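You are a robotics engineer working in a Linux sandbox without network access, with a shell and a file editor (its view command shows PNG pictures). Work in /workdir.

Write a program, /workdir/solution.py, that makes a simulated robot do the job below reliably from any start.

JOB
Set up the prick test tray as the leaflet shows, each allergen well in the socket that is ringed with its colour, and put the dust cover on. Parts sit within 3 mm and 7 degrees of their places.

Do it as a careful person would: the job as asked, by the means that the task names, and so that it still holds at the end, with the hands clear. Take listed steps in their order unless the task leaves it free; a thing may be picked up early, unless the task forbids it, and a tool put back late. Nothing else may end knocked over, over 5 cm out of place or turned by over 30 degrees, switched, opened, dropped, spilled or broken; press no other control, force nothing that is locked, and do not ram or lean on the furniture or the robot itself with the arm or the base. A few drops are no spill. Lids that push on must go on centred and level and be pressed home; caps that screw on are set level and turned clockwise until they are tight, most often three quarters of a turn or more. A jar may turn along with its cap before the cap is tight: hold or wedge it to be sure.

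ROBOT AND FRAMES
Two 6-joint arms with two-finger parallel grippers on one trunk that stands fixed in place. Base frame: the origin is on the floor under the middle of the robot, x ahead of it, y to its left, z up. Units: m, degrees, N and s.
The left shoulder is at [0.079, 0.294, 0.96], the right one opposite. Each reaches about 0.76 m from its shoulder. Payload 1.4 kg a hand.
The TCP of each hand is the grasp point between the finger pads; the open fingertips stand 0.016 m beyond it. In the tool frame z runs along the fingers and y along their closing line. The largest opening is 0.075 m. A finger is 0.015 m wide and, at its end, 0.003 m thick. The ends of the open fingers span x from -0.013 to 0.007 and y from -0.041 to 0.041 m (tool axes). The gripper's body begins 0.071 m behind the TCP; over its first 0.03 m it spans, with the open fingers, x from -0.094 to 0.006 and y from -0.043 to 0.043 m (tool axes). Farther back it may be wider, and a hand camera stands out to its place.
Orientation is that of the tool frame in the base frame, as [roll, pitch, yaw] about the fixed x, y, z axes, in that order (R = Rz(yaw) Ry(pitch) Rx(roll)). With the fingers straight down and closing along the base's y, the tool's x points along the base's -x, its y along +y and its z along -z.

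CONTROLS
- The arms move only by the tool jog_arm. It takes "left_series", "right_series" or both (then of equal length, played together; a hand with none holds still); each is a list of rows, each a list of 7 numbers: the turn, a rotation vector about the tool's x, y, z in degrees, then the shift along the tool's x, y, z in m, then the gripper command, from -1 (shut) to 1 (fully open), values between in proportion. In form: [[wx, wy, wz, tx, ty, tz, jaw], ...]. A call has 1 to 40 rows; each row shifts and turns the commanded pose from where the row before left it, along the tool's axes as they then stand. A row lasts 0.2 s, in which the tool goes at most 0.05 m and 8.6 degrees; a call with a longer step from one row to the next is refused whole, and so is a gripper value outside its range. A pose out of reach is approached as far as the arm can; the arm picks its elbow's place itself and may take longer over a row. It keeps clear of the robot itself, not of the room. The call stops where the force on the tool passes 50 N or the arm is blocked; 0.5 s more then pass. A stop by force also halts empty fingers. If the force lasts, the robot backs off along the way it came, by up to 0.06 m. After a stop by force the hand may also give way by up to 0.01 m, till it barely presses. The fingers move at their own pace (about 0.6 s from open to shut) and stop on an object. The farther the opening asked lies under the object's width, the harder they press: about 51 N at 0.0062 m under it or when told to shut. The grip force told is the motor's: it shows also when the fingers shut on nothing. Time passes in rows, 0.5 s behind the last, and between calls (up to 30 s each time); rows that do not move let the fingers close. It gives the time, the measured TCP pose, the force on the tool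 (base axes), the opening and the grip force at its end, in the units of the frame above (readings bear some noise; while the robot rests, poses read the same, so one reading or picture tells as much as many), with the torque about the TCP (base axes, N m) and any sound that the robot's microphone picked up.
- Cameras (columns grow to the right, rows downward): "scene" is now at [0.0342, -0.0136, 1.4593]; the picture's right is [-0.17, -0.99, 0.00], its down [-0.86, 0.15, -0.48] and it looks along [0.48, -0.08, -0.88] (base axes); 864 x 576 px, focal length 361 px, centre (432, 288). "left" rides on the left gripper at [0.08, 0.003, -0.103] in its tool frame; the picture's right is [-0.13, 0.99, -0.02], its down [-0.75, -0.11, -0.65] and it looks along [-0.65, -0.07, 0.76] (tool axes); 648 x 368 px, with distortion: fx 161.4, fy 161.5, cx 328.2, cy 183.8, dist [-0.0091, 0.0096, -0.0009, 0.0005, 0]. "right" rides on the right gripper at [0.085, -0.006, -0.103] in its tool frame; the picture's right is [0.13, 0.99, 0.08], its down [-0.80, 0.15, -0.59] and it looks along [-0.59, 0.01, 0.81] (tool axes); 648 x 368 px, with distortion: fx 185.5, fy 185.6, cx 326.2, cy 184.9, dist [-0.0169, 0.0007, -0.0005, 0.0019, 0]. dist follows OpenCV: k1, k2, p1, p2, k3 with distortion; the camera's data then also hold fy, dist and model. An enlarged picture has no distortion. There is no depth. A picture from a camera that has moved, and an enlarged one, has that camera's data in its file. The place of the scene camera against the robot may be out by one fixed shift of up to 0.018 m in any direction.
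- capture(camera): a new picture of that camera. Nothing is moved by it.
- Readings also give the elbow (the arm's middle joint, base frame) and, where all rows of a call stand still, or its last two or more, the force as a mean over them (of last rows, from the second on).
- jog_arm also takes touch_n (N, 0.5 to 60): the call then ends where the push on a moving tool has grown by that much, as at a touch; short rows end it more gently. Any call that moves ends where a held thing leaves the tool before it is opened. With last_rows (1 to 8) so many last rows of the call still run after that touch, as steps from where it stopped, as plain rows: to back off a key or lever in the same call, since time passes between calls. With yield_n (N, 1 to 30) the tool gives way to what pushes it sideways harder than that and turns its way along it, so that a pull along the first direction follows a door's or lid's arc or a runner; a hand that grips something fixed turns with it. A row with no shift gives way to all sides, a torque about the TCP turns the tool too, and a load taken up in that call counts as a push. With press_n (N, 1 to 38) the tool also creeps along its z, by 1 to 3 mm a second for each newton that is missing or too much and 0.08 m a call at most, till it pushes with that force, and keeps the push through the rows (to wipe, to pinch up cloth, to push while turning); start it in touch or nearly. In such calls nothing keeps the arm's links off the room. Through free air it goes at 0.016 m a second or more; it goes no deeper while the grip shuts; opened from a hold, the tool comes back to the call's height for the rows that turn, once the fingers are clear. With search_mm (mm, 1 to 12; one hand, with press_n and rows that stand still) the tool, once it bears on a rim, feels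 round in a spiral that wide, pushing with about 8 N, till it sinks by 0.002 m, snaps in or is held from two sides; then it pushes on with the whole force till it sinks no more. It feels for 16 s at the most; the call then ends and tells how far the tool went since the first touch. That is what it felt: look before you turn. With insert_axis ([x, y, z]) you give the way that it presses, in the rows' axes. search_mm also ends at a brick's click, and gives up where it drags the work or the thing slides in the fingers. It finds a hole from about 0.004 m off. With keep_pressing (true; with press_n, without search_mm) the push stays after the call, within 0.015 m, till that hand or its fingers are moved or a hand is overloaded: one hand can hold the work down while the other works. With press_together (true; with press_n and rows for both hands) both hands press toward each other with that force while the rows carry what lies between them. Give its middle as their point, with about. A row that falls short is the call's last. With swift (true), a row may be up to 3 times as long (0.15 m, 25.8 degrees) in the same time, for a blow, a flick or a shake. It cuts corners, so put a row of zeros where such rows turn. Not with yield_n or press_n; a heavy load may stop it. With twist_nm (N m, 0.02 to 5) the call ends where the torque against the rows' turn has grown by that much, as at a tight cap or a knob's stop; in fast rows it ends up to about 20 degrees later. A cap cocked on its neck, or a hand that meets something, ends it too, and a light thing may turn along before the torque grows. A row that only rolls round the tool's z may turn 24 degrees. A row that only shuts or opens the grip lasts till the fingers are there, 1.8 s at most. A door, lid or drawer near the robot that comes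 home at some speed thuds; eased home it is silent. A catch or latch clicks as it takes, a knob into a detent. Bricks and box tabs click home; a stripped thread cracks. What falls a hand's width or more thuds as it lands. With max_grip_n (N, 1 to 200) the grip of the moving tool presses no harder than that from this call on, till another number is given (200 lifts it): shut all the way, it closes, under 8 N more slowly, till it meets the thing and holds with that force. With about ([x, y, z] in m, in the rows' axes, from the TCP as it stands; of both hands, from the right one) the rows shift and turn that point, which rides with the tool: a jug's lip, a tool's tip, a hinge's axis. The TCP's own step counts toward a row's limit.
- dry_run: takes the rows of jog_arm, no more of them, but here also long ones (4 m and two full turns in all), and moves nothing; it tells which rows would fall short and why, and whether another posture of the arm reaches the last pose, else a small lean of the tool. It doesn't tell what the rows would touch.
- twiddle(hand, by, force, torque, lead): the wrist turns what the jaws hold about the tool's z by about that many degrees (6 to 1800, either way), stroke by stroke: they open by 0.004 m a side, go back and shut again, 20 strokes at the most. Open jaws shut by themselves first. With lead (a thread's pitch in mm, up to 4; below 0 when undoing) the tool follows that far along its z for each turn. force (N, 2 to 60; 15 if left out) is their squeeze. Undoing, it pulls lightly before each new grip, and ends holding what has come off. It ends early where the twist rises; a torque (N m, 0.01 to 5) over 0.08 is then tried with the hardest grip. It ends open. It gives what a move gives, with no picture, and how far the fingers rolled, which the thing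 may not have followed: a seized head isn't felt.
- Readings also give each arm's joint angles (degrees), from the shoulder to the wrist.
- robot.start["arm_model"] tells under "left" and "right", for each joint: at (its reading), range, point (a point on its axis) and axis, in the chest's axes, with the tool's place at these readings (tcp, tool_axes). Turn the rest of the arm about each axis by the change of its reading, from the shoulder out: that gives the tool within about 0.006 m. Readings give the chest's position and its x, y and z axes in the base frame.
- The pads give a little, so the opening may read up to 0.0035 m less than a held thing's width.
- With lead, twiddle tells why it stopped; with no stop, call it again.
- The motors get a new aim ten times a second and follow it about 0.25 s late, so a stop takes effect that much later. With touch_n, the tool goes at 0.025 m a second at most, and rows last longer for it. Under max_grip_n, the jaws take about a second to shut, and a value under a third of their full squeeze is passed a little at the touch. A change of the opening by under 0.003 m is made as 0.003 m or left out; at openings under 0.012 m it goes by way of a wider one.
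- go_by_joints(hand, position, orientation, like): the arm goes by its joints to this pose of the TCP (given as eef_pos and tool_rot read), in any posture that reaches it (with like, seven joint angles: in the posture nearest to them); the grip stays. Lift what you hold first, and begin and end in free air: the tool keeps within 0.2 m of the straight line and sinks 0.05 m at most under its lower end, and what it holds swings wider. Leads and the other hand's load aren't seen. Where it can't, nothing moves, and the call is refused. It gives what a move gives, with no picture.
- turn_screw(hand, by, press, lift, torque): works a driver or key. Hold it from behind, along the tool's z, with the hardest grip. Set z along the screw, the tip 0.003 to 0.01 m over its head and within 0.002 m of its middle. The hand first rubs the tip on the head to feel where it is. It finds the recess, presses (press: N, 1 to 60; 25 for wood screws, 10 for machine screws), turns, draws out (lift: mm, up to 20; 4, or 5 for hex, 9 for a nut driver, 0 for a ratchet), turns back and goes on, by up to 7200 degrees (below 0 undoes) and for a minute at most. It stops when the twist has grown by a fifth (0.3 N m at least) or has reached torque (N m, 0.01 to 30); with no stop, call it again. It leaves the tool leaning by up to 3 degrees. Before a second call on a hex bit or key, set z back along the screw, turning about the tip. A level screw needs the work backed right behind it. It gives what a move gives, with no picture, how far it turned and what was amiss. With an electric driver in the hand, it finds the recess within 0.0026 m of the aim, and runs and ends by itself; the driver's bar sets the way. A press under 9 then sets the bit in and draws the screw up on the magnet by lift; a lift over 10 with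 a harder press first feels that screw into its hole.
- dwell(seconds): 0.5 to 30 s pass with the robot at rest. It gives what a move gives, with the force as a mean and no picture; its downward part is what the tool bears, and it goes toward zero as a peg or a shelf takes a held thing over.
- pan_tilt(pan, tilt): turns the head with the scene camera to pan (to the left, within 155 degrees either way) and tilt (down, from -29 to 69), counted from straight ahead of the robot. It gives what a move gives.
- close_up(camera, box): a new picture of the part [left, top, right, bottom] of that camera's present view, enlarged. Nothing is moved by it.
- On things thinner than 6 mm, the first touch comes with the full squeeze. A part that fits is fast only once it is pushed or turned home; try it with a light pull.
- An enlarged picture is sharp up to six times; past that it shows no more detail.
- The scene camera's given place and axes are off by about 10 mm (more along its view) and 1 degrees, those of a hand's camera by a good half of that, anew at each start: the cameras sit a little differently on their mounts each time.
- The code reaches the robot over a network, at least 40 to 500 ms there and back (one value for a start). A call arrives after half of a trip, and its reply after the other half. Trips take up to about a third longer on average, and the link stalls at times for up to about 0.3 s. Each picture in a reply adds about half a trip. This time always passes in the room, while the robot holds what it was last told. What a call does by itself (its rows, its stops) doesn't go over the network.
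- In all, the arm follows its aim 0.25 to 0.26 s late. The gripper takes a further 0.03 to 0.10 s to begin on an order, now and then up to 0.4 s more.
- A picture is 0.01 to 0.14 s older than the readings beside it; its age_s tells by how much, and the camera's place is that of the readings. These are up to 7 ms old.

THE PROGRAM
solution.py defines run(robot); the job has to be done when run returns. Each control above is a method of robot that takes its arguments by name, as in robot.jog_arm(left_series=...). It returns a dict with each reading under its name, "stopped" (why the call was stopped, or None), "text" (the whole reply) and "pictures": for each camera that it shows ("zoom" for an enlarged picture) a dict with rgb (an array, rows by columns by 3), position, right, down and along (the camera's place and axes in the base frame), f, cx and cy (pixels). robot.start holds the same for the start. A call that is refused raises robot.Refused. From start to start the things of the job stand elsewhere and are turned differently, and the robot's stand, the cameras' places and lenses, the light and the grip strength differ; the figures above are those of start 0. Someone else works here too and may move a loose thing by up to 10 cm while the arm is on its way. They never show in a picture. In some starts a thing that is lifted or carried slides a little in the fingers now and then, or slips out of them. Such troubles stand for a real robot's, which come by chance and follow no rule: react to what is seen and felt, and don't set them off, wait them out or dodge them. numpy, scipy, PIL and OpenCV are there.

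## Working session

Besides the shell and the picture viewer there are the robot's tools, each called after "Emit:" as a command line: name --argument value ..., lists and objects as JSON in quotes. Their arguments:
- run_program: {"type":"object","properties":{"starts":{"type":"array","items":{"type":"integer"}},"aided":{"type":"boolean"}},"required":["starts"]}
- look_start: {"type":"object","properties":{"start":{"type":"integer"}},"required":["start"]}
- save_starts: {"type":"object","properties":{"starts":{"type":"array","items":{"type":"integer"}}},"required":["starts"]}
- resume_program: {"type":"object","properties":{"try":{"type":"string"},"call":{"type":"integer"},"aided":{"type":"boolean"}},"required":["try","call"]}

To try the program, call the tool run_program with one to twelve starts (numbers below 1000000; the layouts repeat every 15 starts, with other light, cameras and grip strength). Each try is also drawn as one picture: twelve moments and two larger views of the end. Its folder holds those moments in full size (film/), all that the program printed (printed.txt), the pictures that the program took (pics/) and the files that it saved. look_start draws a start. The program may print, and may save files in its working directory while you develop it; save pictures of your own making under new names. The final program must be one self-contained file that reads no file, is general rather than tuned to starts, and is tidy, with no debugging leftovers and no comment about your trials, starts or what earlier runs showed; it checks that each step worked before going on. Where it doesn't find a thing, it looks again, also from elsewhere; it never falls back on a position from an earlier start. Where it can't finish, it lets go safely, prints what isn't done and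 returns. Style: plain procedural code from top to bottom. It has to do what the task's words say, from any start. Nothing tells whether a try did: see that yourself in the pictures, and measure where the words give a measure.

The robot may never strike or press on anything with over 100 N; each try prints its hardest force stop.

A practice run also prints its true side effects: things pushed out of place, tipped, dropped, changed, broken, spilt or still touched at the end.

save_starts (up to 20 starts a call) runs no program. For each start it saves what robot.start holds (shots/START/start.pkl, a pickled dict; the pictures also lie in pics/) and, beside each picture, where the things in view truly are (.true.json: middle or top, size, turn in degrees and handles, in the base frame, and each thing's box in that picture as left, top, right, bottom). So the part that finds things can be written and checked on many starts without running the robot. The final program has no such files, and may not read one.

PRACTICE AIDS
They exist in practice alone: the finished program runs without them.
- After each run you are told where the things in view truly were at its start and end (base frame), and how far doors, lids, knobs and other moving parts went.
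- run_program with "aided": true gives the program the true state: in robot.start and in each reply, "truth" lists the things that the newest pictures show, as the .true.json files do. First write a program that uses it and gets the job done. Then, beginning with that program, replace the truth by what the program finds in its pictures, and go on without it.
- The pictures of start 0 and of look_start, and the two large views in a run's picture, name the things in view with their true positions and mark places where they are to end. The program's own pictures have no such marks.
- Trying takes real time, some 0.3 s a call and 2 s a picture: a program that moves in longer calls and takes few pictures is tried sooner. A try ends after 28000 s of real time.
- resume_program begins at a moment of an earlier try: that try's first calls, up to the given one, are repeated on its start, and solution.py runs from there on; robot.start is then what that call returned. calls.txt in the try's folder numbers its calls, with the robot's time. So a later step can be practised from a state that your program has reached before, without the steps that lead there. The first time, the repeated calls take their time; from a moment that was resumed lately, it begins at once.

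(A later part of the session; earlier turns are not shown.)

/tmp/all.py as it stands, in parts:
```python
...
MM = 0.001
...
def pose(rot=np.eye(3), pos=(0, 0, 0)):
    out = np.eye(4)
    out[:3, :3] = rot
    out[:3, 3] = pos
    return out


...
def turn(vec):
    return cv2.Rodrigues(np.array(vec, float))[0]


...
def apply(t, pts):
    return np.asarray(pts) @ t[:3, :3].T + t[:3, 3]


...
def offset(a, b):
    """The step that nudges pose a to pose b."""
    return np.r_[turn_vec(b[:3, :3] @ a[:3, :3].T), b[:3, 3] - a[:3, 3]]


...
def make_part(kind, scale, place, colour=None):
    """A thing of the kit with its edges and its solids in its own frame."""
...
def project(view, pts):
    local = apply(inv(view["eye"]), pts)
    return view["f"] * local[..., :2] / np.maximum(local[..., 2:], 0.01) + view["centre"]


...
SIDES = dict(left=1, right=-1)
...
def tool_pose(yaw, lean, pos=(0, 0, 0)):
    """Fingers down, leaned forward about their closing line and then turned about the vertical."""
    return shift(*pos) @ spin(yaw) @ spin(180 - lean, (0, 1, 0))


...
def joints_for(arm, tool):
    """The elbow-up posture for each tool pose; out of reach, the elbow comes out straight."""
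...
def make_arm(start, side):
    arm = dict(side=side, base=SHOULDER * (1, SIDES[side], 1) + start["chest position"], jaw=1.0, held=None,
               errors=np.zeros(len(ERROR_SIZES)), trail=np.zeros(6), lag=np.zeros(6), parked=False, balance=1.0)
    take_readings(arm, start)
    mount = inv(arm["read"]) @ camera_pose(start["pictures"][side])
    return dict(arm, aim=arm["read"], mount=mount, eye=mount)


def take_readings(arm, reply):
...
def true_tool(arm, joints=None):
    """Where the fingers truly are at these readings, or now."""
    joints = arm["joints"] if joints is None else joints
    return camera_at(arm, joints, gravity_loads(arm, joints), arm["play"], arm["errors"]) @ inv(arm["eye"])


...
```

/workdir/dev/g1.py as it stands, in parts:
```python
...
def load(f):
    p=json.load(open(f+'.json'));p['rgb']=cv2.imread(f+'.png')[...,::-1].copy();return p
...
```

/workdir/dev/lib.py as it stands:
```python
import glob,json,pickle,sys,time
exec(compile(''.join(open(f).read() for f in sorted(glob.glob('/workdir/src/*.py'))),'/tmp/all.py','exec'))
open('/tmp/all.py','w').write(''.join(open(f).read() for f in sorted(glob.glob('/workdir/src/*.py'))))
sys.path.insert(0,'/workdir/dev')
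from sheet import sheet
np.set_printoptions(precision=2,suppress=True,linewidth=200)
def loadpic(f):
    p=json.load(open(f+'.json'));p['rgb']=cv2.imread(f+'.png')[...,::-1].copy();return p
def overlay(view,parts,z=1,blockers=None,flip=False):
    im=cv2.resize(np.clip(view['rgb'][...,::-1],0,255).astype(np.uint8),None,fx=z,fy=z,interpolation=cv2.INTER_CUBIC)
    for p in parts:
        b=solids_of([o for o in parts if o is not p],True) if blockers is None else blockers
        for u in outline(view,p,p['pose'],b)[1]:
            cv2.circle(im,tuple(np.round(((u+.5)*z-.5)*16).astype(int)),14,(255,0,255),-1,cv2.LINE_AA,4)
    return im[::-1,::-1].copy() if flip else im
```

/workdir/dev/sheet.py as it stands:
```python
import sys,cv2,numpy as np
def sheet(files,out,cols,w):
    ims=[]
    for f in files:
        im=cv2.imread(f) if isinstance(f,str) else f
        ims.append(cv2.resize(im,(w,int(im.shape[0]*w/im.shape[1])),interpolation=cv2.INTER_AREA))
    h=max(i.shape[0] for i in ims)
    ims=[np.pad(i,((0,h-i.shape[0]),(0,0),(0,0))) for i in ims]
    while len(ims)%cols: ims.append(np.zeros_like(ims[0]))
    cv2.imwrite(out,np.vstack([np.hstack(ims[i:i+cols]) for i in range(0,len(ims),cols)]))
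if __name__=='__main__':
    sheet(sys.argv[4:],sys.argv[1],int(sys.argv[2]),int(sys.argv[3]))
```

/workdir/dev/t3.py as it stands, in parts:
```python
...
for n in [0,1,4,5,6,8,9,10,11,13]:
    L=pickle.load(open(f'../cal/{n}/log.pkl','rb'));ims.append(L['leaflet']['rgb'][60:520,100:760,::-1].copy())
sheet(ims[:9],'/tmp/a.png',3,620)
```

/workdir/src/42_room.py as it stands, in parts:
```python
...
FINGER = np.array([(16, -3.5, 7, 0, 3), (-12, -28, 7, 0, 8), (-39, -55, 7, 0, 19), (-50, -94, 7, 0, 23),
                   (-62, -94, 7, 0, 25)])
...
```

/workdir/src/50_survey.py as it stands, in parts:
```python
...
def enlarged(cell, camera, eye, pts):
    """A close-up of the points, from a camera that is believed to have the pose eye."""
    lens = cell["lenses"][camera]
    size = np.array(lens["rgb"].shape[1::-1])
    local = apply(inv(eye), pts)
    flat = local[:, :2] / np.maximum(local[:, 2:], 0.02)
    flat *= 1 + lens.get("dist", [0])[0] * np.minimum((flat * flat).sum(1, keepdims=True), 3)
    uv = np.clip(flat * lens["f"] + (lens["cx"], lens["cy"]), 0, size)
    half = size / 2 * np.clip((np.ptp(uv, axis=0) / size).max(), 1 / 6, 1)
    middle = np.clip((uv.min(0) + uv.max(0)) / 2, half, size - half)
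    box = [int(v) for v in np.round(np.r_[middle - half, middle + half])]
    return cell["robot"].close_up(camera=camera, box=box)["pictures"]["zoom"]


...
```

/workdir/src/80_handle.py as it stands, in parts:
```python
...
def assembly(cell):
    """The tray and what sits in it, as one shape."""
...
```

View /workdir/runs/013_start3/film.png

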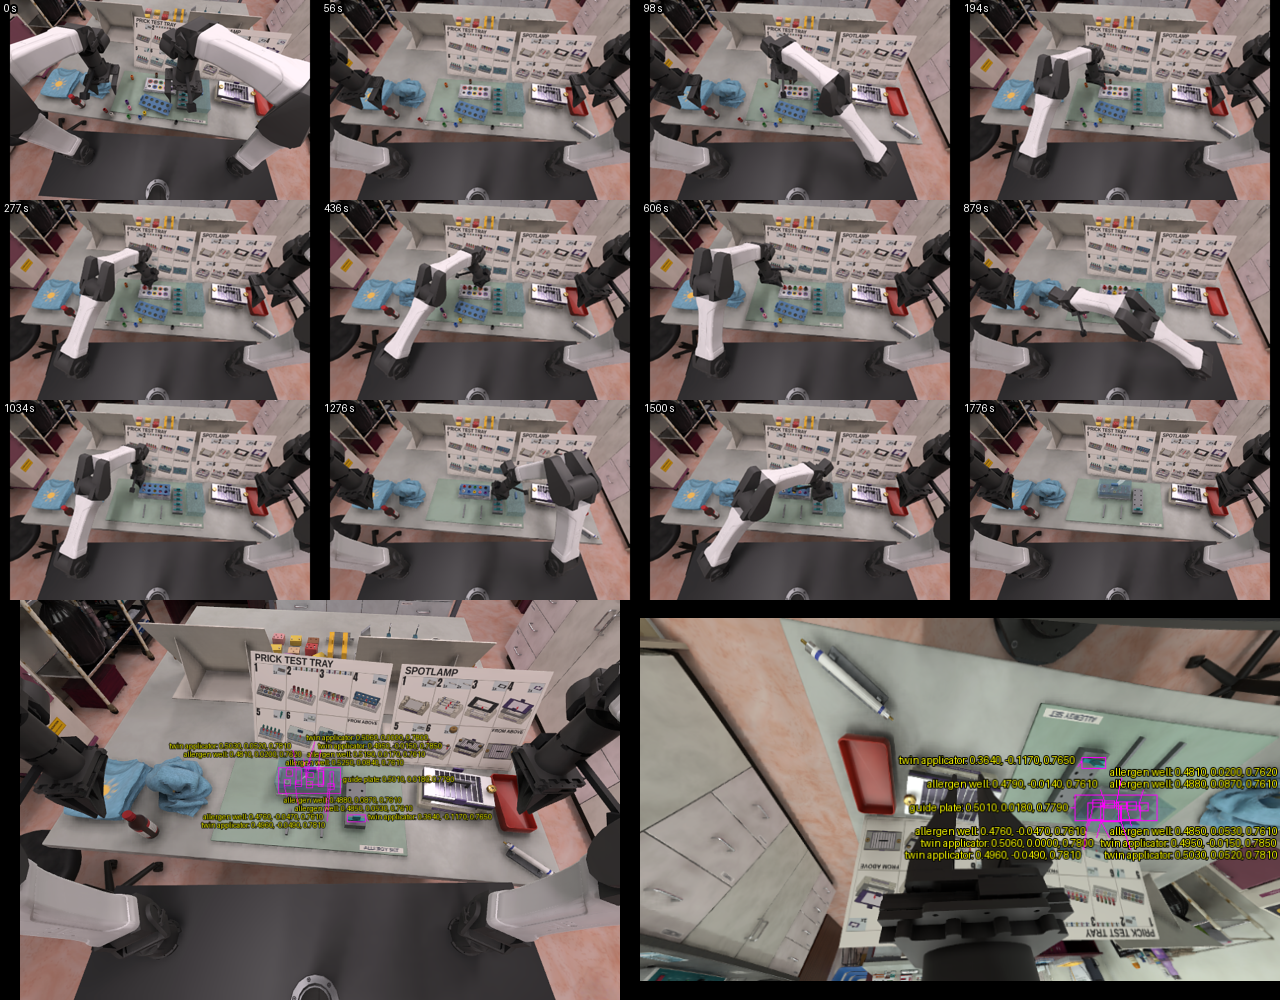

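```bash
cd /workdir && grep -h "== app\|== cov\|grip\|cal " runs/013_start3/log.txt | tail -26 | cut -c1-60 | paste - - ; head -1 runs/013_start2/log.txt; grep -h "== app\|== cov\|grip" runs/013_start2/log.txt | tail -22 | cut -c1-60 | paste - -; head -1 runs/013_start8/log.txt;  grep -A3 " grip" runs/013_start[28]/log.txt >/dev/null; for n in 2 8; do grep -A4 " grip" runs/013_start$n/log.txt | grep hold | cut -c1-150 | head -8; done
cat > dev/rp.py <<'EOF'
"""replay helpers: R=Run('013_start3'); R.call(i) re-executes snapshot at call count i with recorded replies"""
import lib,zlib,os
from lib import *
class Refused(Exception): pass
class Run:
    def __init__(s,name):
        s.d='/workdir/runs/'+name;s.L=pickle.load(open(s.d+'/log.pkl','rb'));s.calls=s.L['calls'];s.Refused=Refused
        s.lenses={k:dict(p,rgb=s.rgb('000_'+k)) for k,p in s.L['start']['pictures'].items()}
    def rgb(s,n): return cv2.imread(s.d+'/pics/'+n+'.png')[...,::-1].copy()
    def __getattr__(s,name):
        if name.startswith('__'): raise AttributeError
        def f(**k):
            while s.calls[s.n][0]!=name: s.n+=1
            r=dict(s.calls[s.n][2]);s.n+=1
            r['pictures']={c:dict(p,rgb=s.rgb('%03d_%s'%(s.n,c))) for c,p in r['pictures'].items()};return r
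        return f
    def snaps(s,name): return [n for n,f,_ in s.L['snaps'] if f==name]
    def args(s,n,name):
        a,k=pickle.loads(zlib.decompress([b for m,f,b in s.L['snaps'] if f==name and m<=n][-1]));s.n=[m for m,f,b in s.L['snaps'] if f==name and m<=n][-1]
        a[0].update(robot=s,lenses=s.lenses)
        c=a[0]
        for p in c['parts']+[c['tray'],c['rack']]:
            q=make_part(p['kind'],c['scale'],None,p['colour']);p.update({k:q[k] for k in q if k not in('pose','seated')})
        return a
V=[]
_hv=lib.hand_view
def hv(*a,**k):
    v=_hv(*a,**k);V.append(v);return v
lib.hand_view=hv
def mm(a,b):
    d=offset(a,b);return np.r_[d[3:]*1000,np.degrees(d[:3])].round(1)
def label(im,t):
    cv2.putText(im,str(t),(4,22),0,.7,(0,0,0),4);cv2.putText(im,str(t),(4,22),0,.7,(0,255,255),1);return im
EOF
cat > dev/show.py <<'EOF'
# show.py run n1 n2 ... : overlay for sight_* whose picture is call n
from rp import *
R=Run(sys.argv[1]);ims=[]
for n in map(int,sys.argv[2:]):
    name=[f for m,f,_ in R.L['snaps'] if m<n and f.startswith('sight')][-1];a=R.args(n-1,name);cell,arm=a[:2];V.clear();r=getattr(lib,name)(*a);v=V[0]
    T=true_tool(arm)
    if name=='sight_hold': ps=[dict(arm['held'],pose=T@arm['hold'])]+([] if r is None else [dict(assembly(cell),pose=r@cell['tray']['pose'])])
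    else: ps=[dict(a[2],pose=a[3] if r is None else r)]
    im=overlay(v,ps,1)
    for sg in(1,-1):
        P=np.array([(f[k],sg*arm['gap']*500,f[0]) for k,F in((1,FINGER[::-1]),(2,FINGER)) for f in F])*MM
        cv2.polylines(im,[project(v,apply(T,P)).astype(np.int32)],False,(0,255,0),1)
    ims.append(label(im,n))
sheet(ims,'/tmp/a.png',2 if len(ims)<7 else 3,648 if len(ims)<7 else 520)
EOF
grep -n "== app" runs/013_start3/log.txt | sed -n '6,7p'; cd dev; grep -A22 "== app" ../runs/013_start3/log.txt | grep -m7 "hold\|seated" | cut -c1-190
```

```text
 409 == applicator left cost 3.1 -95/30>-5/30 w4  0.13	 416   grip 8.40 F [ 0.3 -0.6  0.9]
 418 == applicator left cost 2.4 -95/20>-5/20 w4  0.14	 427   grip 8.40 F [-0.4  0.2  0.7]
 429 == applicator left cost 3.7 -95/20>-5/20 w4  0.11	 435   grip 8.40 F [ 1.2 -3.2 -0.1]
 437 == applicator left cost 2.1 -95/30>-5/30 w4  0.12	 444   grip 8.40 F [-0.2  0.4  0.2]
 446 == applicator left cost 2.1 -95/30>-5/30 w4  0.12	 454   grip 8.40 F [ 0.2 -0.4  1.3]
 456 == applicator right cost 1.6 84/29>-5/30 w4  0.12	 464   grip 4.80 F [-1.5 -0.1  0.3]
 487 == applicator right cost 2.6 84/30>-5/30 w4  0.13	 494   grip 4.80 F [ 0.6 -0.9  3. ]
 521 == applicator left cost 3.1 -95/50>-5/50 w4  0.12	 529   grip 8.20 F [ 0.1 -0.7 -0.2]
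 531 == applicator left cost 1.6 -95/30>-5/30 w4  0.14	 538   grip 8.40 F [-0.6 -1.5  0.7]
 540 == applicator left cost 1.6 -94/30>-5/30 w4  0.13	 546   grip 8.40 F [ 0.4 -1.3  1.5]
 548 == applicator left cost 1.6 -94/30>-5/30 w4  0.12	 554   grip 4.80 F [-0.6  0.3  0.7]
 579 == applicator right cost 2.3 83/10>-5/10 w4  0.12	 587   grip 4.80 F [0.2 0.3 1.8]
 601 == cover right cost 0.3 -4/30>84/30 w8  0.11	 609   grip 10.80 F [ 0.5  0.2 -0.3]
  50 cal scale 0.99 [478.1   2.4 774.2] True [array([ 5.3,  1.5, -6.6]), array([ 6.5,  2.4, -3. ])]
 408 == applicator left cost 1.9 -92/20>-2/20 w4  0.11	 416   grip 9.10 F [ 0.2 -0.1  0.2]
 418 == applicator left cost 1.9 -93/20>-2/20 w4  0.12	 425   grip 9.10 F [ 0.6 -1.3  0.9]
 427 == applicator right cost 1.6 87/30>-2/30 w4  0.12	 435   grip 8.60 F [-0.6  0.   0.5]
 437 == applicator right cost 1.6 88/30>-2/30 w4  0.13	 446   grip 5.20 F [-0.2 -0.7  0.4]
 460 == applicator right cost 2.1 89/30>-2/30 w4  0.12	 466   grip 8.60 F [ 1.6 -0.3  3. ]
 468 == applicator right cost 2.1 90/30>-2/30 w4  0.15	 475   grip 5.20 F [-0.6  0.2  2. ]
 499 == applicator right cost 1.6 87/10>-2/10 w4  0.13	 506   grip 8.80 F [2.8 0.8 0.2]
 508 == applicator right cost 1.6 88/10>-2/10 w4  0.11	 516   grip 5.20 F [ 0.5  0.3 -1.1]
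 530 == applicator right cost 3.2 87/10>-2/10 w4  0.13	 536   grip 8.60 F [-1.1  0.5  2.5]
 538 == applicator right cost 3.2 88/10>-2/10 w4  0.13	 546   grip 5.20 F [-0.2 -0.8  2.5]
 570 == cover right cost 0.5 -4/30>87/30 w9  0.10	 577   grip 11.40 F [-1.6 -0.4  2.7]
  50 cal scale 0.99 [511.5 206.9 757.6] True [array([ 5.9,  2. , -5. ]), array([ 5.1,  3.6, -1. ])]
  67   hold well=0.77 tray=0.84 dhold [ 2.8  0.2 -7.9  0.2  0.4 -0.2] drift [-0.9  0.5  1.7  0.  -0.1  0.1] miss [-1.6 -9.4 44.9 -0.9  0.2 -0. ]
 101   hold well=0.84 tray=0.85 dhold [ 1.7  0.1 -1.9 -0.3 -0.7  0.1] drift [ 0.8  1.4  1.6 -0.2 -0.   0.2] miss [ 0.4 -0.4 44.7 -0.5 -0.7 -0.3]
 122   hold well=0.87 tray=0.87 dhold [ 0.7  0.1 -3.  -0.5  0.2  0.2] drift [ 0.8  0.3  2.2 -0.2 -0.   0.1] miss [-0.3  1.7 40.1  0.8  0.  -0.1]
 158   hold well=0.77 tray=0.87 dhold [-1.2 -0.1 -0.7 -0.1  0.4  0.1] drift [ 0.1  0.5  2.1 -0.2 -0.   0.2] miss [ 1.  -2.2 44.5  0.  -0.2 -0.1]
 192   hold well=0.83 tray=0.87 dhold [-0.6 -0.2 -1.6  0.2 -0.4 -0.1] drift [ 0.9 -0.1  3.1 -0.2 -0.   0.2] miss [-1.2  1.7 37.4  0.2  0.7 -0.3]
 213   hold well=0.80 tray=0.85 dhold [-0.8 -0.  -0.9  0.  -0.5 -0. ] drift [-0.   0.9  1.2 -0.3  0.1  0.2] miss [ 0.6 -0.8 45.1 -0.4 -0.4 -0.6]
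 235   hold well=0.79 tray=0.83 dhold [ 3.9  0.1 -3.8 -0.4 -1.9 -0.1] drift [ 0.4  0.1  2.7 -0.  -0.1 -0.4] miss [ 2.3  1.2 46.8 -1.6  1.1  0.3]
 258   hold well=0.86 tray=0.77 dhold [ 0.8  0.2 -4.2 -0.1 -0.3 -0.1] drift [ 1.   0.2  3.   0.  -0.1  0.1] miss [ 1.1 -0.2 48.2 -0.2  0.2  0.2]
  66   hold well=0.68 tray=0.81 dhold [ 0.6  0.3 -4.1  0.1 -0.6  0. ] drift [-0.9  0.1  0.4 -0.  -0.  -0. ] miss [ 0.5  0.8 49.  -0.8 -0.3 -0.3]
  97   hold well=0.77 tray=0.87 dhold [ 0.8  0.  -2.3  0.8 -0.4 -0.1] drift [-0.9  2.8  0.3 -0.  -0.   0.2] miss [-0.2 -0.7 46.5 -0.7  0.5 -0.2]
 131   hold well=0.71 tray=0.77 dhold [ 1.6  0.1 -4.7  0.5 -1.6  0.1] drift [-0.2  2.8  1.1 -0.  -0.   0.2] miss [-0.2 -2.4 48.8 -1.1  1.5 -0.2]
 148   hold well=0.76 tray=0.81 dhold [ 1.4  0.1 -2.6  0.7 -0.6 -0.1] drift [-0.5  2.2  0.4 -0.1 -0.1  0.2] miss [-0.6  0.1 47.1 -0.5  0.4 -0.6]
 168   hold well=0.82 tray=0.88 dhold [-0.7  0.1 -2.2  0.6 -0.7 -0.2] drift [-0.9  0.9  0.8 -0.1 -0.  -0. ] miss [-0.2 -1.  50.3 -0.7  0.2  0.4]
 189   hold well=0.77 tray=0.41 dhold [-1.2  0.  -2.5  0.7 -0.1 -0.2] drift [-0.6  1.4  0.3  0.  -0.   0. ] miss [-0.2 -0.8 48.6 -0.1 -0.9 -0.1]
 212   hold well=0.79 tray=0.59 dhold [ 0.8  0.1 -3.1  0.4 -0.5 -0. ] drift [-0.5  2.8  0.5 -0.2 -0.   0.3] miss [-1.3 -1.6 49.8 -0.3  0.5 -0.3]
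 233   hold well=0.82 tray=0.77 dhold [ 0.3  0.3 -4.6  0.2 -1.1  0.1] drift [-0.6  2.2  1.1  0.1 -0.   0.3] miss [-1.6 -2.5 51.1 -1.1  0.4 -0.2]
231: 437 == applicator left cost 2.1 -95/30>-5/30 w4  0.12
237: 446 == applicator left cost 2.1 -95/30>-5/30 w4  0.12
 468   hold appl=0.58 tray=0.79 dhold [-0.8 -0.7  0.   1.4 -1.4  1.2] drift [-0.3 -1.  -1.8 -0.3  0.1  0. ] miss [ 0.2  0.3 40.4 -0.6 -1.  -2. ]
 473   hold appl=0.62 tray=0.77 dhold [-1.3  0.   0.6 -0.1 -2.3 -0.6] drift [-0.4 -0.2 -2.1 -0.4  0.   0.2] miss [ 0.2 -1.9 21.5 -0.3 -1.8  0.4]
 475   hold appl=0.61 tray=0.78 dhold [ 4.9  0.1 -1.8 -0.9  8.6 -1.7] drift [ 0.  -0.  -1.1 -0.4 -0.1  0.1] miss [-5.4  0.8 22.5  0.6  8.6  2.1]
 479   hold appl=0.65 tray=0.75 dhold [-4.4  0.5  4.3  0.6 -5.1  0.6] drift [ 0.3 -0.8 -1.1 -0.3 -0.  -0.1] miss [ 6.1  0.5 23.4 -0.8 -5.2 -0.9]
 482   hold appl=0.61 tray=0.77 dhold [-1.8  0.2  0.9 -0.3 -2.7  0.4] drift [ 0.2 -0.4 -1.2 -0.4 -0.1  0.1] miss [ 2.2 -0.2 23.7  0.3 -2.6 -0.6]
 484   hold appl=0.66 tray=0.73 dhold [-1.8 -0.2 -1.5  0.8 -5.7 -0.2] drift [ 1.  -1.5 -1.1 -0.5 -0.  -0.1] miss [ 0.7  1.7  4.  -1.3 -6.1 -0.3]
 487   seated tray=0.79 appl=0.72 [-0.2  0.   0.1 -1.1  0.3 -2.1]
```

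```bash
cd /workdir/dev && tail -22 ../runs/013_start3/log.txt | grep "hold\|rest\|seated"| cut -c1-190; python3 show.py 013_start3 67 397 468 475 605 613
```

```text
 601   seated tray=0.58 appl=0.73 [ 1.   0.   0.4 -1.1  0.8  0.6]
 605   resting cove=0.85 [-3.1 -0.8 -0.2 -0.7  1.  -0.3]
 613   hold cove=0.80 tray=0.45 dhold [ 1.1 -0.1  1.1  0.5 -0.2 -0.5] drift [-0.3 -0.2  0.5 -0.   0.   0.1] miss [-6.1 -4.9 46.4 -1.2  1.3  0.2]
 618   hold cove=0.83 tray=0.43 dhold [-2.4 -0.2  1.4  0.4 -0.1 -0.1] drift [-0.   0.3 -0.  -0.   0.   0. ] miss [-0.4  2.2 12.2  0.3 -0.6 -0.2]
 623   hold cove=0.81 tray=0.41 dhold [ 0.1 -0.1 -0.   0.1  0.   0. ] drift [-1.1  1.3  0.1  0.   0.1  0.2] miss [ 0.8 -0.8 12.7  0.1 -0.2 -0.2]
 628   hold cove=0.81 tray=0.42 dhold [-0.1 -0.1  0.   0.1 -0.  -0. ] drift [-0.2  0.5 -0.5 -0.   0.1  0.1] miss [-0.   1.3 13.2  0.1 -0.  -0.1]
 631   hold cove=0.80 tray=0.40 dhold [ 0.  -0.1  0.   0.  -0.1 -0. ] drift [-1.   1.7  0.1  0.1  0.1  0.2] miss [ 0.4 -1.2 10.5  0.   0.2 -0.3]
 633   hold cove=0.81 tray=0.35 dhold [ 1.4  0.2 -0.6 -0.3  0.   0.2] drift [-1.7  0.9 -1.3  0.   0.1  0.2] miss [ 0.4 -1.   3.3  0.1  0.4  0.1]
 636   seated tray=0.47 cove=0.88 [ 1.1 -0.1  0.3  0.4 -0.3 -0.1][ WARN:0@0.603] global loadsave.cpp:275 findDecoder imread_('/workdir/runs/013_start3/pics/468_zoom.png'): can't open/read file: check file path/integrity
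Traceback (most recent call last):
  File "/workdir/dev/show.py", line 5, in <module>
    name=[f for m,f,_ in R.L['snaps'] if m<n and f.startswith('sight')][-1];a=R.args(n-1,name);cell,arm=a[:2];V.clear();r=getattr(lib,name)(*a);v=V[0]
                                                                                                                          ~~~~~~~~~~~~~~~~~^^^^
  File "/tmp/all.py", line 1222, in sight_hold
    view = hand_view(cell, arm, np.vstack([corners_of(part, t) for t in (tool @ arm["hold"], target)]), 0.02)
  File "/workdir/dev/rp.py", line 28, in hv
    v=_hv(*a,**k);V.append(v);return v
  File "/tmp/all.py", line 851, in hand_view
    return make_view(enlarged(cell, arm["side"], eye, around), eye, arm["balance"])
                     ~~~~~~~~^^^^^^^^^^^^^^^^^^^^^^^^^^^^^^^^
  File "/tmp/all.py", line 651, in enlarged
    return cell["robot"].close_up(camera=camera, box=box)["pictures"]["zoom"]
           ~~~~~~~~~~~~~~~~~~~~~~^^^^^^^^^^^^^^^^^^^^^^^^
  File "/workdir/dev/rp.py", line 15, in f
    r['pictures']={c:dict(p,rgb=s.rgb('%03d_%s'%(s.n,c))) for c,p in r['pictures'].items()};return r
                                ~~~~~^^^^^^^^^^^^^^^^^^^
  File "/workdir/dev/rp.py", line 9, in rgb
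    def rgb(s,n): return cv2.imread(s.d+'/pics/'+n+'.png')[...,::-1].copy()
                         ~~~~~~~~~~~~~~~~~~~~~~~~~~~~~~~~~^^^^^^^^^^
TypeError: 'NoneType' object is not subscriptable
```

View /tmp/a.png

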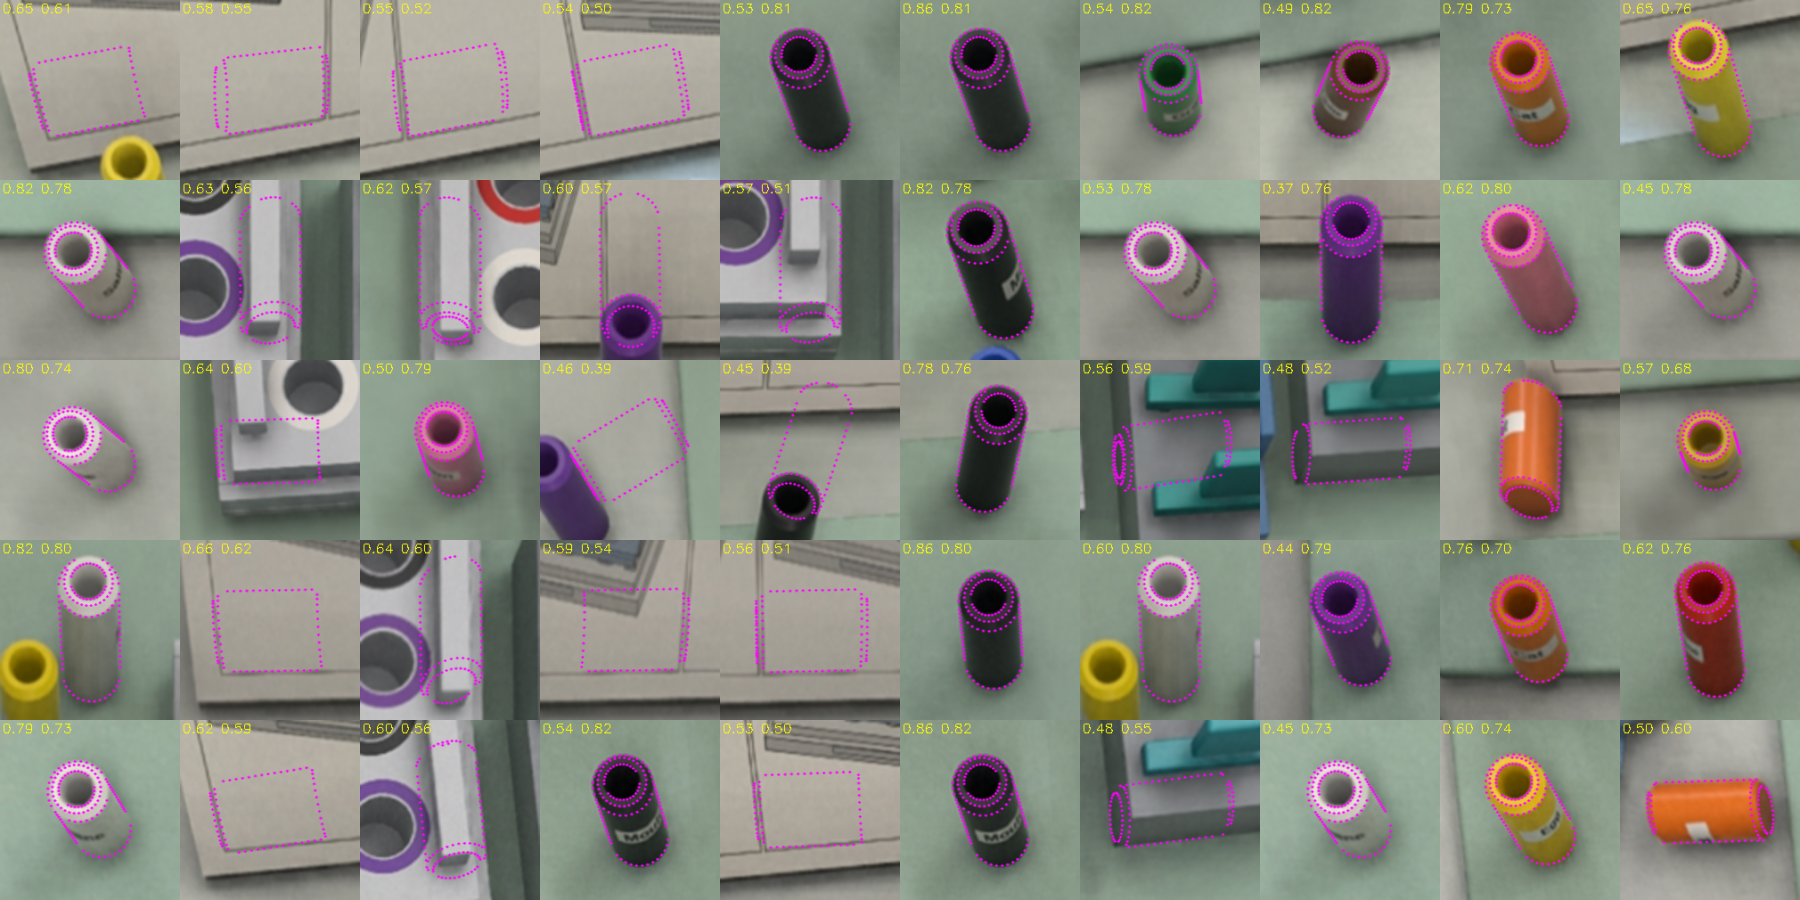

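```bash
cd /workdir && ls runs/013_start3/pics/*.png | sed 's/.*\///;s/_zoom.png//' | tr '\n' ' '; du -sh runs/013_start3/*; df -h /workdir | tail -1
```

```text
000_left.png 000_right.png 000_scene.png 004_scene.png 005 006 009 010 012 013 016 019 021 024 026 029 032 038 039 041 043 045 046 049 052 054 057 060 062 066 067 068 069 070 071 076 085 090 096 101 108 110 113 118 125 131 136 138 142 149 157 163 167 170 173 180 186 192 198 203 209 211 214 221 228 232 238 241 246 249 252 258 265 270 276 281 286 288 291 297 305 310 316 321 323 326 331 338 343 349 354 356 359 364 370 373 375 378 385 392 397 403 405 408 412 419 425 430 435 440 442 445 449 457 465 475 486 495 504 516 523 528 530 534 537 539 542 547 554 557 562 567 573 575 578 584 592 602 610 616 621 625 627 633 635 638 644 650 655 657 660 664 673 678 683 688 692 694 697 16K	runs/013_start3/calls.txt
3.4M	runs/013_start3/film
1.7M	runs/013_start3/film.png
14M	runs/013_start3/log.pkl
32K	runs/013_start3/log.txt
54M	runs/013_start3/pics
4.0K	runs/013_start3/printed.txt
72K	runs/013_start3/solution.py
/dev/vda        252G  3.7G   78G   5% /
```

```bash
cd /workdir/dev && python3 - <<'EOF'
s=open('rp.py').read()
s=s.replace("    def rgb(s,n)","""        F=sorted([os.path.basename(f)[:-4] for f in glob.glob(s.d+'/pics/*.png') if not os.path.basename(f).startswith('000')],key=lambda f:int(f.split('_')[0]))
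        N=[i+1 for i,(_,_,r) in enumerate(s.calls) if r for c in r['pictures']];assert len(N)==len(F),(len(N),len(F));s.file=dict(zip(N,F))
    def rgb(s,n)""")
s=s.replace("s.rgb('%03d_%s'%(s.n,c))","s.rgb(s.file[s.n])")
open('rp.py','w').write(s)
EOF
rm /tmp/a.png; python3 show.py 013_start3 67 397 468 475 605 613
```

```text
(no output)
```

View /tmp/a.png

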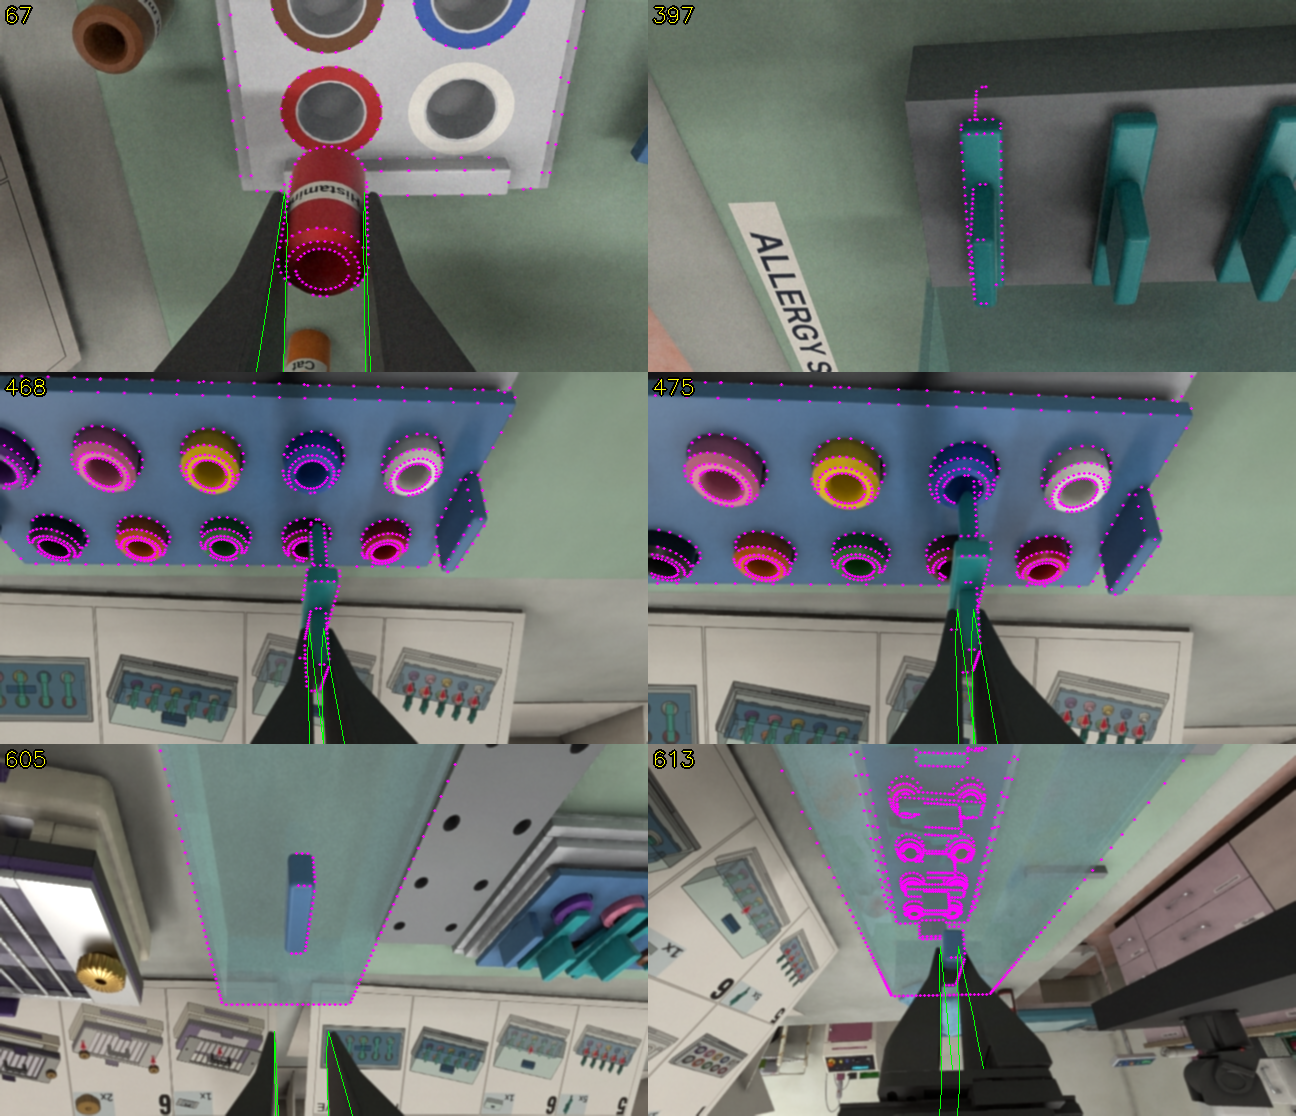

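```bash
cd /workdir/dev && cat > j1.py <<'EOF'
from rp import *
import re
for nm in('013_start3','013_start2','013_start8'):
    R=Run(nm);S=R.L['start'];arms={s:make_arm(S,s) for s in SIDES};D={}
    for i,(f,k,r) in enumerate(R.calls):
        if f=='go_by_joints': arms[k['hand']]['aim']=tool_pose(0,0,k['position'])
        if f=='jog_arm':
            s=[x for x in k if x.endswith('series')][0];a=arms[s[:-7]];Q=[]
            for row in k[s]: a['aim']=a['aim']@pose(turn(np.radians(row[:3])),row[3:6]);Q.append(joints_for(a,a['aim']))
            take_readings(a,r);D[i+1]=(np.degrees(Q),np.degrees(a['joints']),s[0],r['clock']-R.calls[i-1][2]['clock'])
    dl=[];sh=0
    for l in R.L['lines']:
        m=re.match(r' *(\d+) +approach x(\d)',l)
        if m and int(m[2])>1:
            n,c=int(m[1]),int(m[2]);L=np.array([D[j][0][-1]-D[j][1] for j in range(n-c+1,n+1)]);dl+=list(np.diff(L,axis=0))
            if c==4 and sh<5 and nm[-1]=='3':
                sh+=1;print(n,D[n][2],'descent',D[n][0][-1]-D[n][0][-9],'t',round(D[n][3],1));print(L)
    print(nm,np.std(dl,0)/1.414,len(dl))
print([r['truth'] for f,k,r in R.calls if f=='close_up'][45][:2]); print(R.calls[100][2]['text'][:700])
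EOF
python3 j1.py
```

```text
Traceback (most recent call last):
  File "/workdir/dev/j1.py", line 10, in <module>
    take_readings(a,r);D[i+1]=(np.degrees(Q),np.degrees(a['joints']),s[0],r['clock']-R.calls[i-1][2]['clock'])
                                                                                     ~~~~~~~~~~~~~~~^^^^^^^^^
KeyError: 'clock'
```

```bash
cd /workdir/dev && sed -i "s/r\['clock'\]-R.calls\[i-1\]\[2\]\['clock'\]/r['clock']-R.calls[i-1][2].get('clock',0)/" j1.py && python3 j1.py
```

```text
75 l descent [ 0.    1.55  3.12 -4.67  0.    0.  ] t 4.1
[[ 0.18  0.76 -0.54  0.23  0.49  0.08]
 [ 0.02  0.15  0.29 -0.45  0.16  0.01]
 [ 0.14  0.37  0.17 -0.45  0.43  0.23]
 [ 0.08  0.46 -0.13 -0.15  0.35  0.03]]
84 l descent [ 0.    1.52  3.18 -4.7   0.    0.  ] t 4.1
[[ 0.07  0.03  0.51 -0.67  0.37 -0.11]
 [ 0.15  0.33  0.1  -0.27  0.33  0.02]
 [ 0.18  0.76 -0.32 -0.16  0.55  0.25]
 [ 0.09  0.69 -0.5   0.07  0.45  0.24]]
104 l descent [ 0.    1.56  3.1  -4.66  0.    0.  ] t 4.1
[[ 0.06  0.34  0.05 -0.55  0.32  0.12]
 [ 0.09  0.01  0.66 -0.73  0.4  -0.02]
 [ 0.1   0.29  0.35 -0.65  0.37 -0.15]
 [-0.1   0.39 -0.19 -0.1   0.07  0.06]]
131 r descent [-0.    2.25  2.11 -4.38 -0.   -0.  ] t 4.1
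[[ 0.12  0.06  0.5  -0.49  0.43  0.24]
 [-0.01  0.34  0.58 -0.57  0.26  0.08]
 [ 0.01  0.22  0.69 -1.17  0.16  0.03]
 [ 0.06  0.22  0.36 -0.78  0.26  0.1 ]]
157 l descent [ 0.    0.2   5.63 -5.83  0.    0.  ] t 4.1
[[ 0.23  1.03 -1.04  0.52  0.56  0.36]
 [ 0.12  0.73 -1.4   0.81  0.2   0.32]
 [ 0.1   0.7  -0.91  0.27  0.34  0.32]
 [ 0.31  0.4   0.26 -0.45  0.43  0.24]]
013_start3 [0.06 0.2  0.41 0.31 0.11 0.13] 141
013_start2 [0.08 0.2  0.41 0.3  0.15 0.14] 132
013_start8 [0.08 0.15 0.27 0.23 0.1  0.15] 57
[{'name': 'allergen well', 'centre': [0.504, 0.286, 0.772], 'size': [0.02, 0.02, 0.038], 'yaw': 19.0, 'tilt': 44, 'foot_top_z': [0.751, 0.793]}, {'name': 'allergen well', 'centre': [0.512, 0.252, 0.77], 'size': [0.02, 0.02, 0.038], 'yaw': -48.0, 'tilt': 59, 'foot_top_z': [0.75, 0.79]}]
clock: 237.9
left_eef_pos: [0.5138, 0.2502, 0.7978]
left_tool_rot: [-178.1, 8.9, 124.6]
left_force: [0.6, -0.6, 0.7]
left_wrist_torque: [0.03, 0.02, 0.04]
left_finger_gap: 0.0183
left_grip_force: 26.8
left_joint angles: [7.4, 51.8, 0.0, 70.6, 53.0, 82.1, -47.8]
left_elbow: [0.286, 0.2709, 1.123]
right_eef_pos: [0.2696, -0.4184, 0.9984]
right_tool_rot: [179.6, -0.3, -179.9]
right_force: [-0.2, 0.1, -0.8]
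right_wrist_torque: [-0.01, 0.04, -0.01]
right_finger_gap: 0.0749
right_grip_force: 0.0
right_joint angles: [-25.2, 2.2, 0.0, 98.3, 80.1, 89.8, -25.3]
right_elbow: [0.087, -0.3129, 1.2243]
left joints allow a turn about the tool's z of: [70.0, -170.0]
chest position: [0.0003, -0.0, 0.96]
ches
```

```bash
cd /workdir/dev
python3 - <<'EOF'
import pickle,numpy as np
np.set_printoptions(precision=2,suppress=True,linewidth=200)
L=pickle.load(open('../runs/009_start0/log.pkl','rb'))['log']
q0=L[0]['q'][-1];m0=L[0]['qm']
for l in L[:40]: print(round(np.degrees(l['q'][-1]-q0)[0],2),np.degrees(l['qm']-m0),((l['T']-L[0]['T'])[:3,3]*1000).round(1))
EOF
```

```text
Traceback (most recent call last):
  File "<stdin>", line 5, in <module>
IndexError: invalid index to scalar variable.
```

```bash
cd /workdir/dev && python3 - <<'EOF'
import pickle,numpy as np
np.set_printoptions(precision=2,suppress=True,linewidth=200)
L=pickle.load(open('../runs/009_start0/log.pkl','rb'))['log']
q0=L[0]['q'];m0=L[0]['qm']
for l in L[:40]: print(round(np.degrees(l['q']-q0)[0],2),np.degrees(l['qm']-m0),((l['T']-L[0]['T'])[:3,3]*1000).round(1))
EOF
```

```text
0.0 [0. 0. 0. 0. 0. 0.] [0. 0. 0.]
0.08 [0.1 0.2 0.  0.  0.  0. ] [-0.2 -0.4 -0.9]
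0.16 [0.2 0.2 0.  0.  0.  0.1] [-0.7 -1.7 -0.6]
0.24 [0.3 0.2 0.  0.  0.  0.1] [-1.  -2.  -0.6]
0.32 [ 0.3  0.2  0.  -0.1  0.   0.1] [-0.8 -2.3 -1. ]
0.4 [ 0.4  0.5 -0.3  0.3  0.3  0.5] [-1.9 -2.7 -2.8]
0.48 [ 0.4  0.5 -0.3  0.3  0.3  0.5] [-1.9 -2.6 -2.8]
0.56 [ 0.6  0.6 -0.3  0.3  0.4  0.6] [-2.9 -4.3 -3.1]
0.64 [ 0.8  0.6 -0.3  0.3  0.6  0.6] [-3.3 -4.5 -3.8]
0.72 [ 0.8  0.6 -0.3  0.3  0.6  0.6] [-3.3 -4.5 -3.7]
0.8 [ 0.9  0.8 -0.3  0.3  0.6  0.6] [-3.8 -5.3 -4.4]
0.88 [ 1.   1.3 -1.2  1.   0.9  1. ] [-3.6 -5.9 -5.3]
0.96 [ 1.   1.3 -1.2  1.   0.9  1. ] [-3.5 -5.9 -5.3]
1.04 [ 1.2  1.3 -1.2  1.   1.   1.1] [-4.3 -7.1 -5.4]
1.12 [ 1.2  1.4 -1.2  1.   1.   1.1] [-4.5 -7.2 -6.6]
1.2 [ 1.3  1.4 -1.2  0.9  1.   1.3] [-4.9 -8.4 -6.5]
1.12 [ 1.3  1.5 -1.2  1.   1.   1.3] [-4.8 -8.2 -6.6]
1.04 [ 1.3  1.5 -1.2  1.   1.   1.3] [-4.7 -8.  -6.6]
0.96 [ 1.2  1.5 -1.2  1.   1.   1.2] [-4.5 -6.9 -6.5]
0.88 [ 1.2  1.4 -1.2  1.   1.   1.2] [-4.6 -7.  -6.5]
0.8 [ 1.1  1.5 -1.4  1.1  1.   1.2] [-3.8 -6.8 -5.6]
0.72 [ 1.1  1.5 -1.4  1.1  1.   1.2] [-3.8 -6.8 -5.6]
0.64 [ 0.9  1.5 -1.4  1.1  0.8  0.7] [-3.  -6.1 -5.8]
0.56 [ 1.   1.3 -0.5  0.2  0.9  0.8] [-4.3 -5.8 -8.2]
0.48 [ 1.   1.3 -0.5  0.2  0.9  0.8] [-4.2 -5.5 -8.1]
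0.4 [ 1.   1.3 -0.5  0.2  0.9  0.8] [-4.2 -5.5 -8.2]
0.32 [ 0.9  1.3 -0.5  0.3  0.9  0.6] [-3.6 -4.4 -8.4]
0.24 [ 0.6  1.1 -0.1 -0.1  0.7  0.5] [-2.3 -2.8 -8.1]
0.16 [ 0.6  1.1 -0.1 -0.1  0.7  0.5] [-2.3 -2.9 -8.1]
0.08 [ 0.5  1.  -0.1 -0.1  0.7  0.5] [-1.7 -2.2 -7.1]
0.0 [ 0.4  1.  -0.1 -0.1  0.7  0.4] [-1.3 -1.6 -7.2]
-0.08 [ 0.3  0.7  0.1 -0.3  0.4  0. ] [-0.9 -0.6 -6. ]
-0.16 [ 0.3  0.7  0.1 -0.3  0.4  0. ] [-0.9 -0.6 -6.1]
-0.24 [ 0.2  0.7  0.1 -0.3  0.4 -0.1] [-0.4 -0.2 -5.9]
-0.32 [ 0.1  0.7  0.1 -0.3  0.3 -0.1] [-0.2  0.5 -5.8]
-0.4 [ 0.   0.6  0.3 -0.5  0.3 -0.2] [ 0.3  0.9 -5.5]
-0.48 [-0.1  0.4  0.4 -0.5  0.2 -0.2] [ 0.6  1.6 -4.6]
-0.56 [-0.1  0.4  0.4 -0.5  0.2 -0.2] [ 0.6  1.6 -4.7]
-0.64 [-0.2  0.   0.9 -0.9 -0.2 -0.6] [ 0.7  2.4 -3. ]
-0.72 [-0.2  0.1  0.8 -0.8 -0.1 -0.6] [ 0.9  2.6 -3.6]
```

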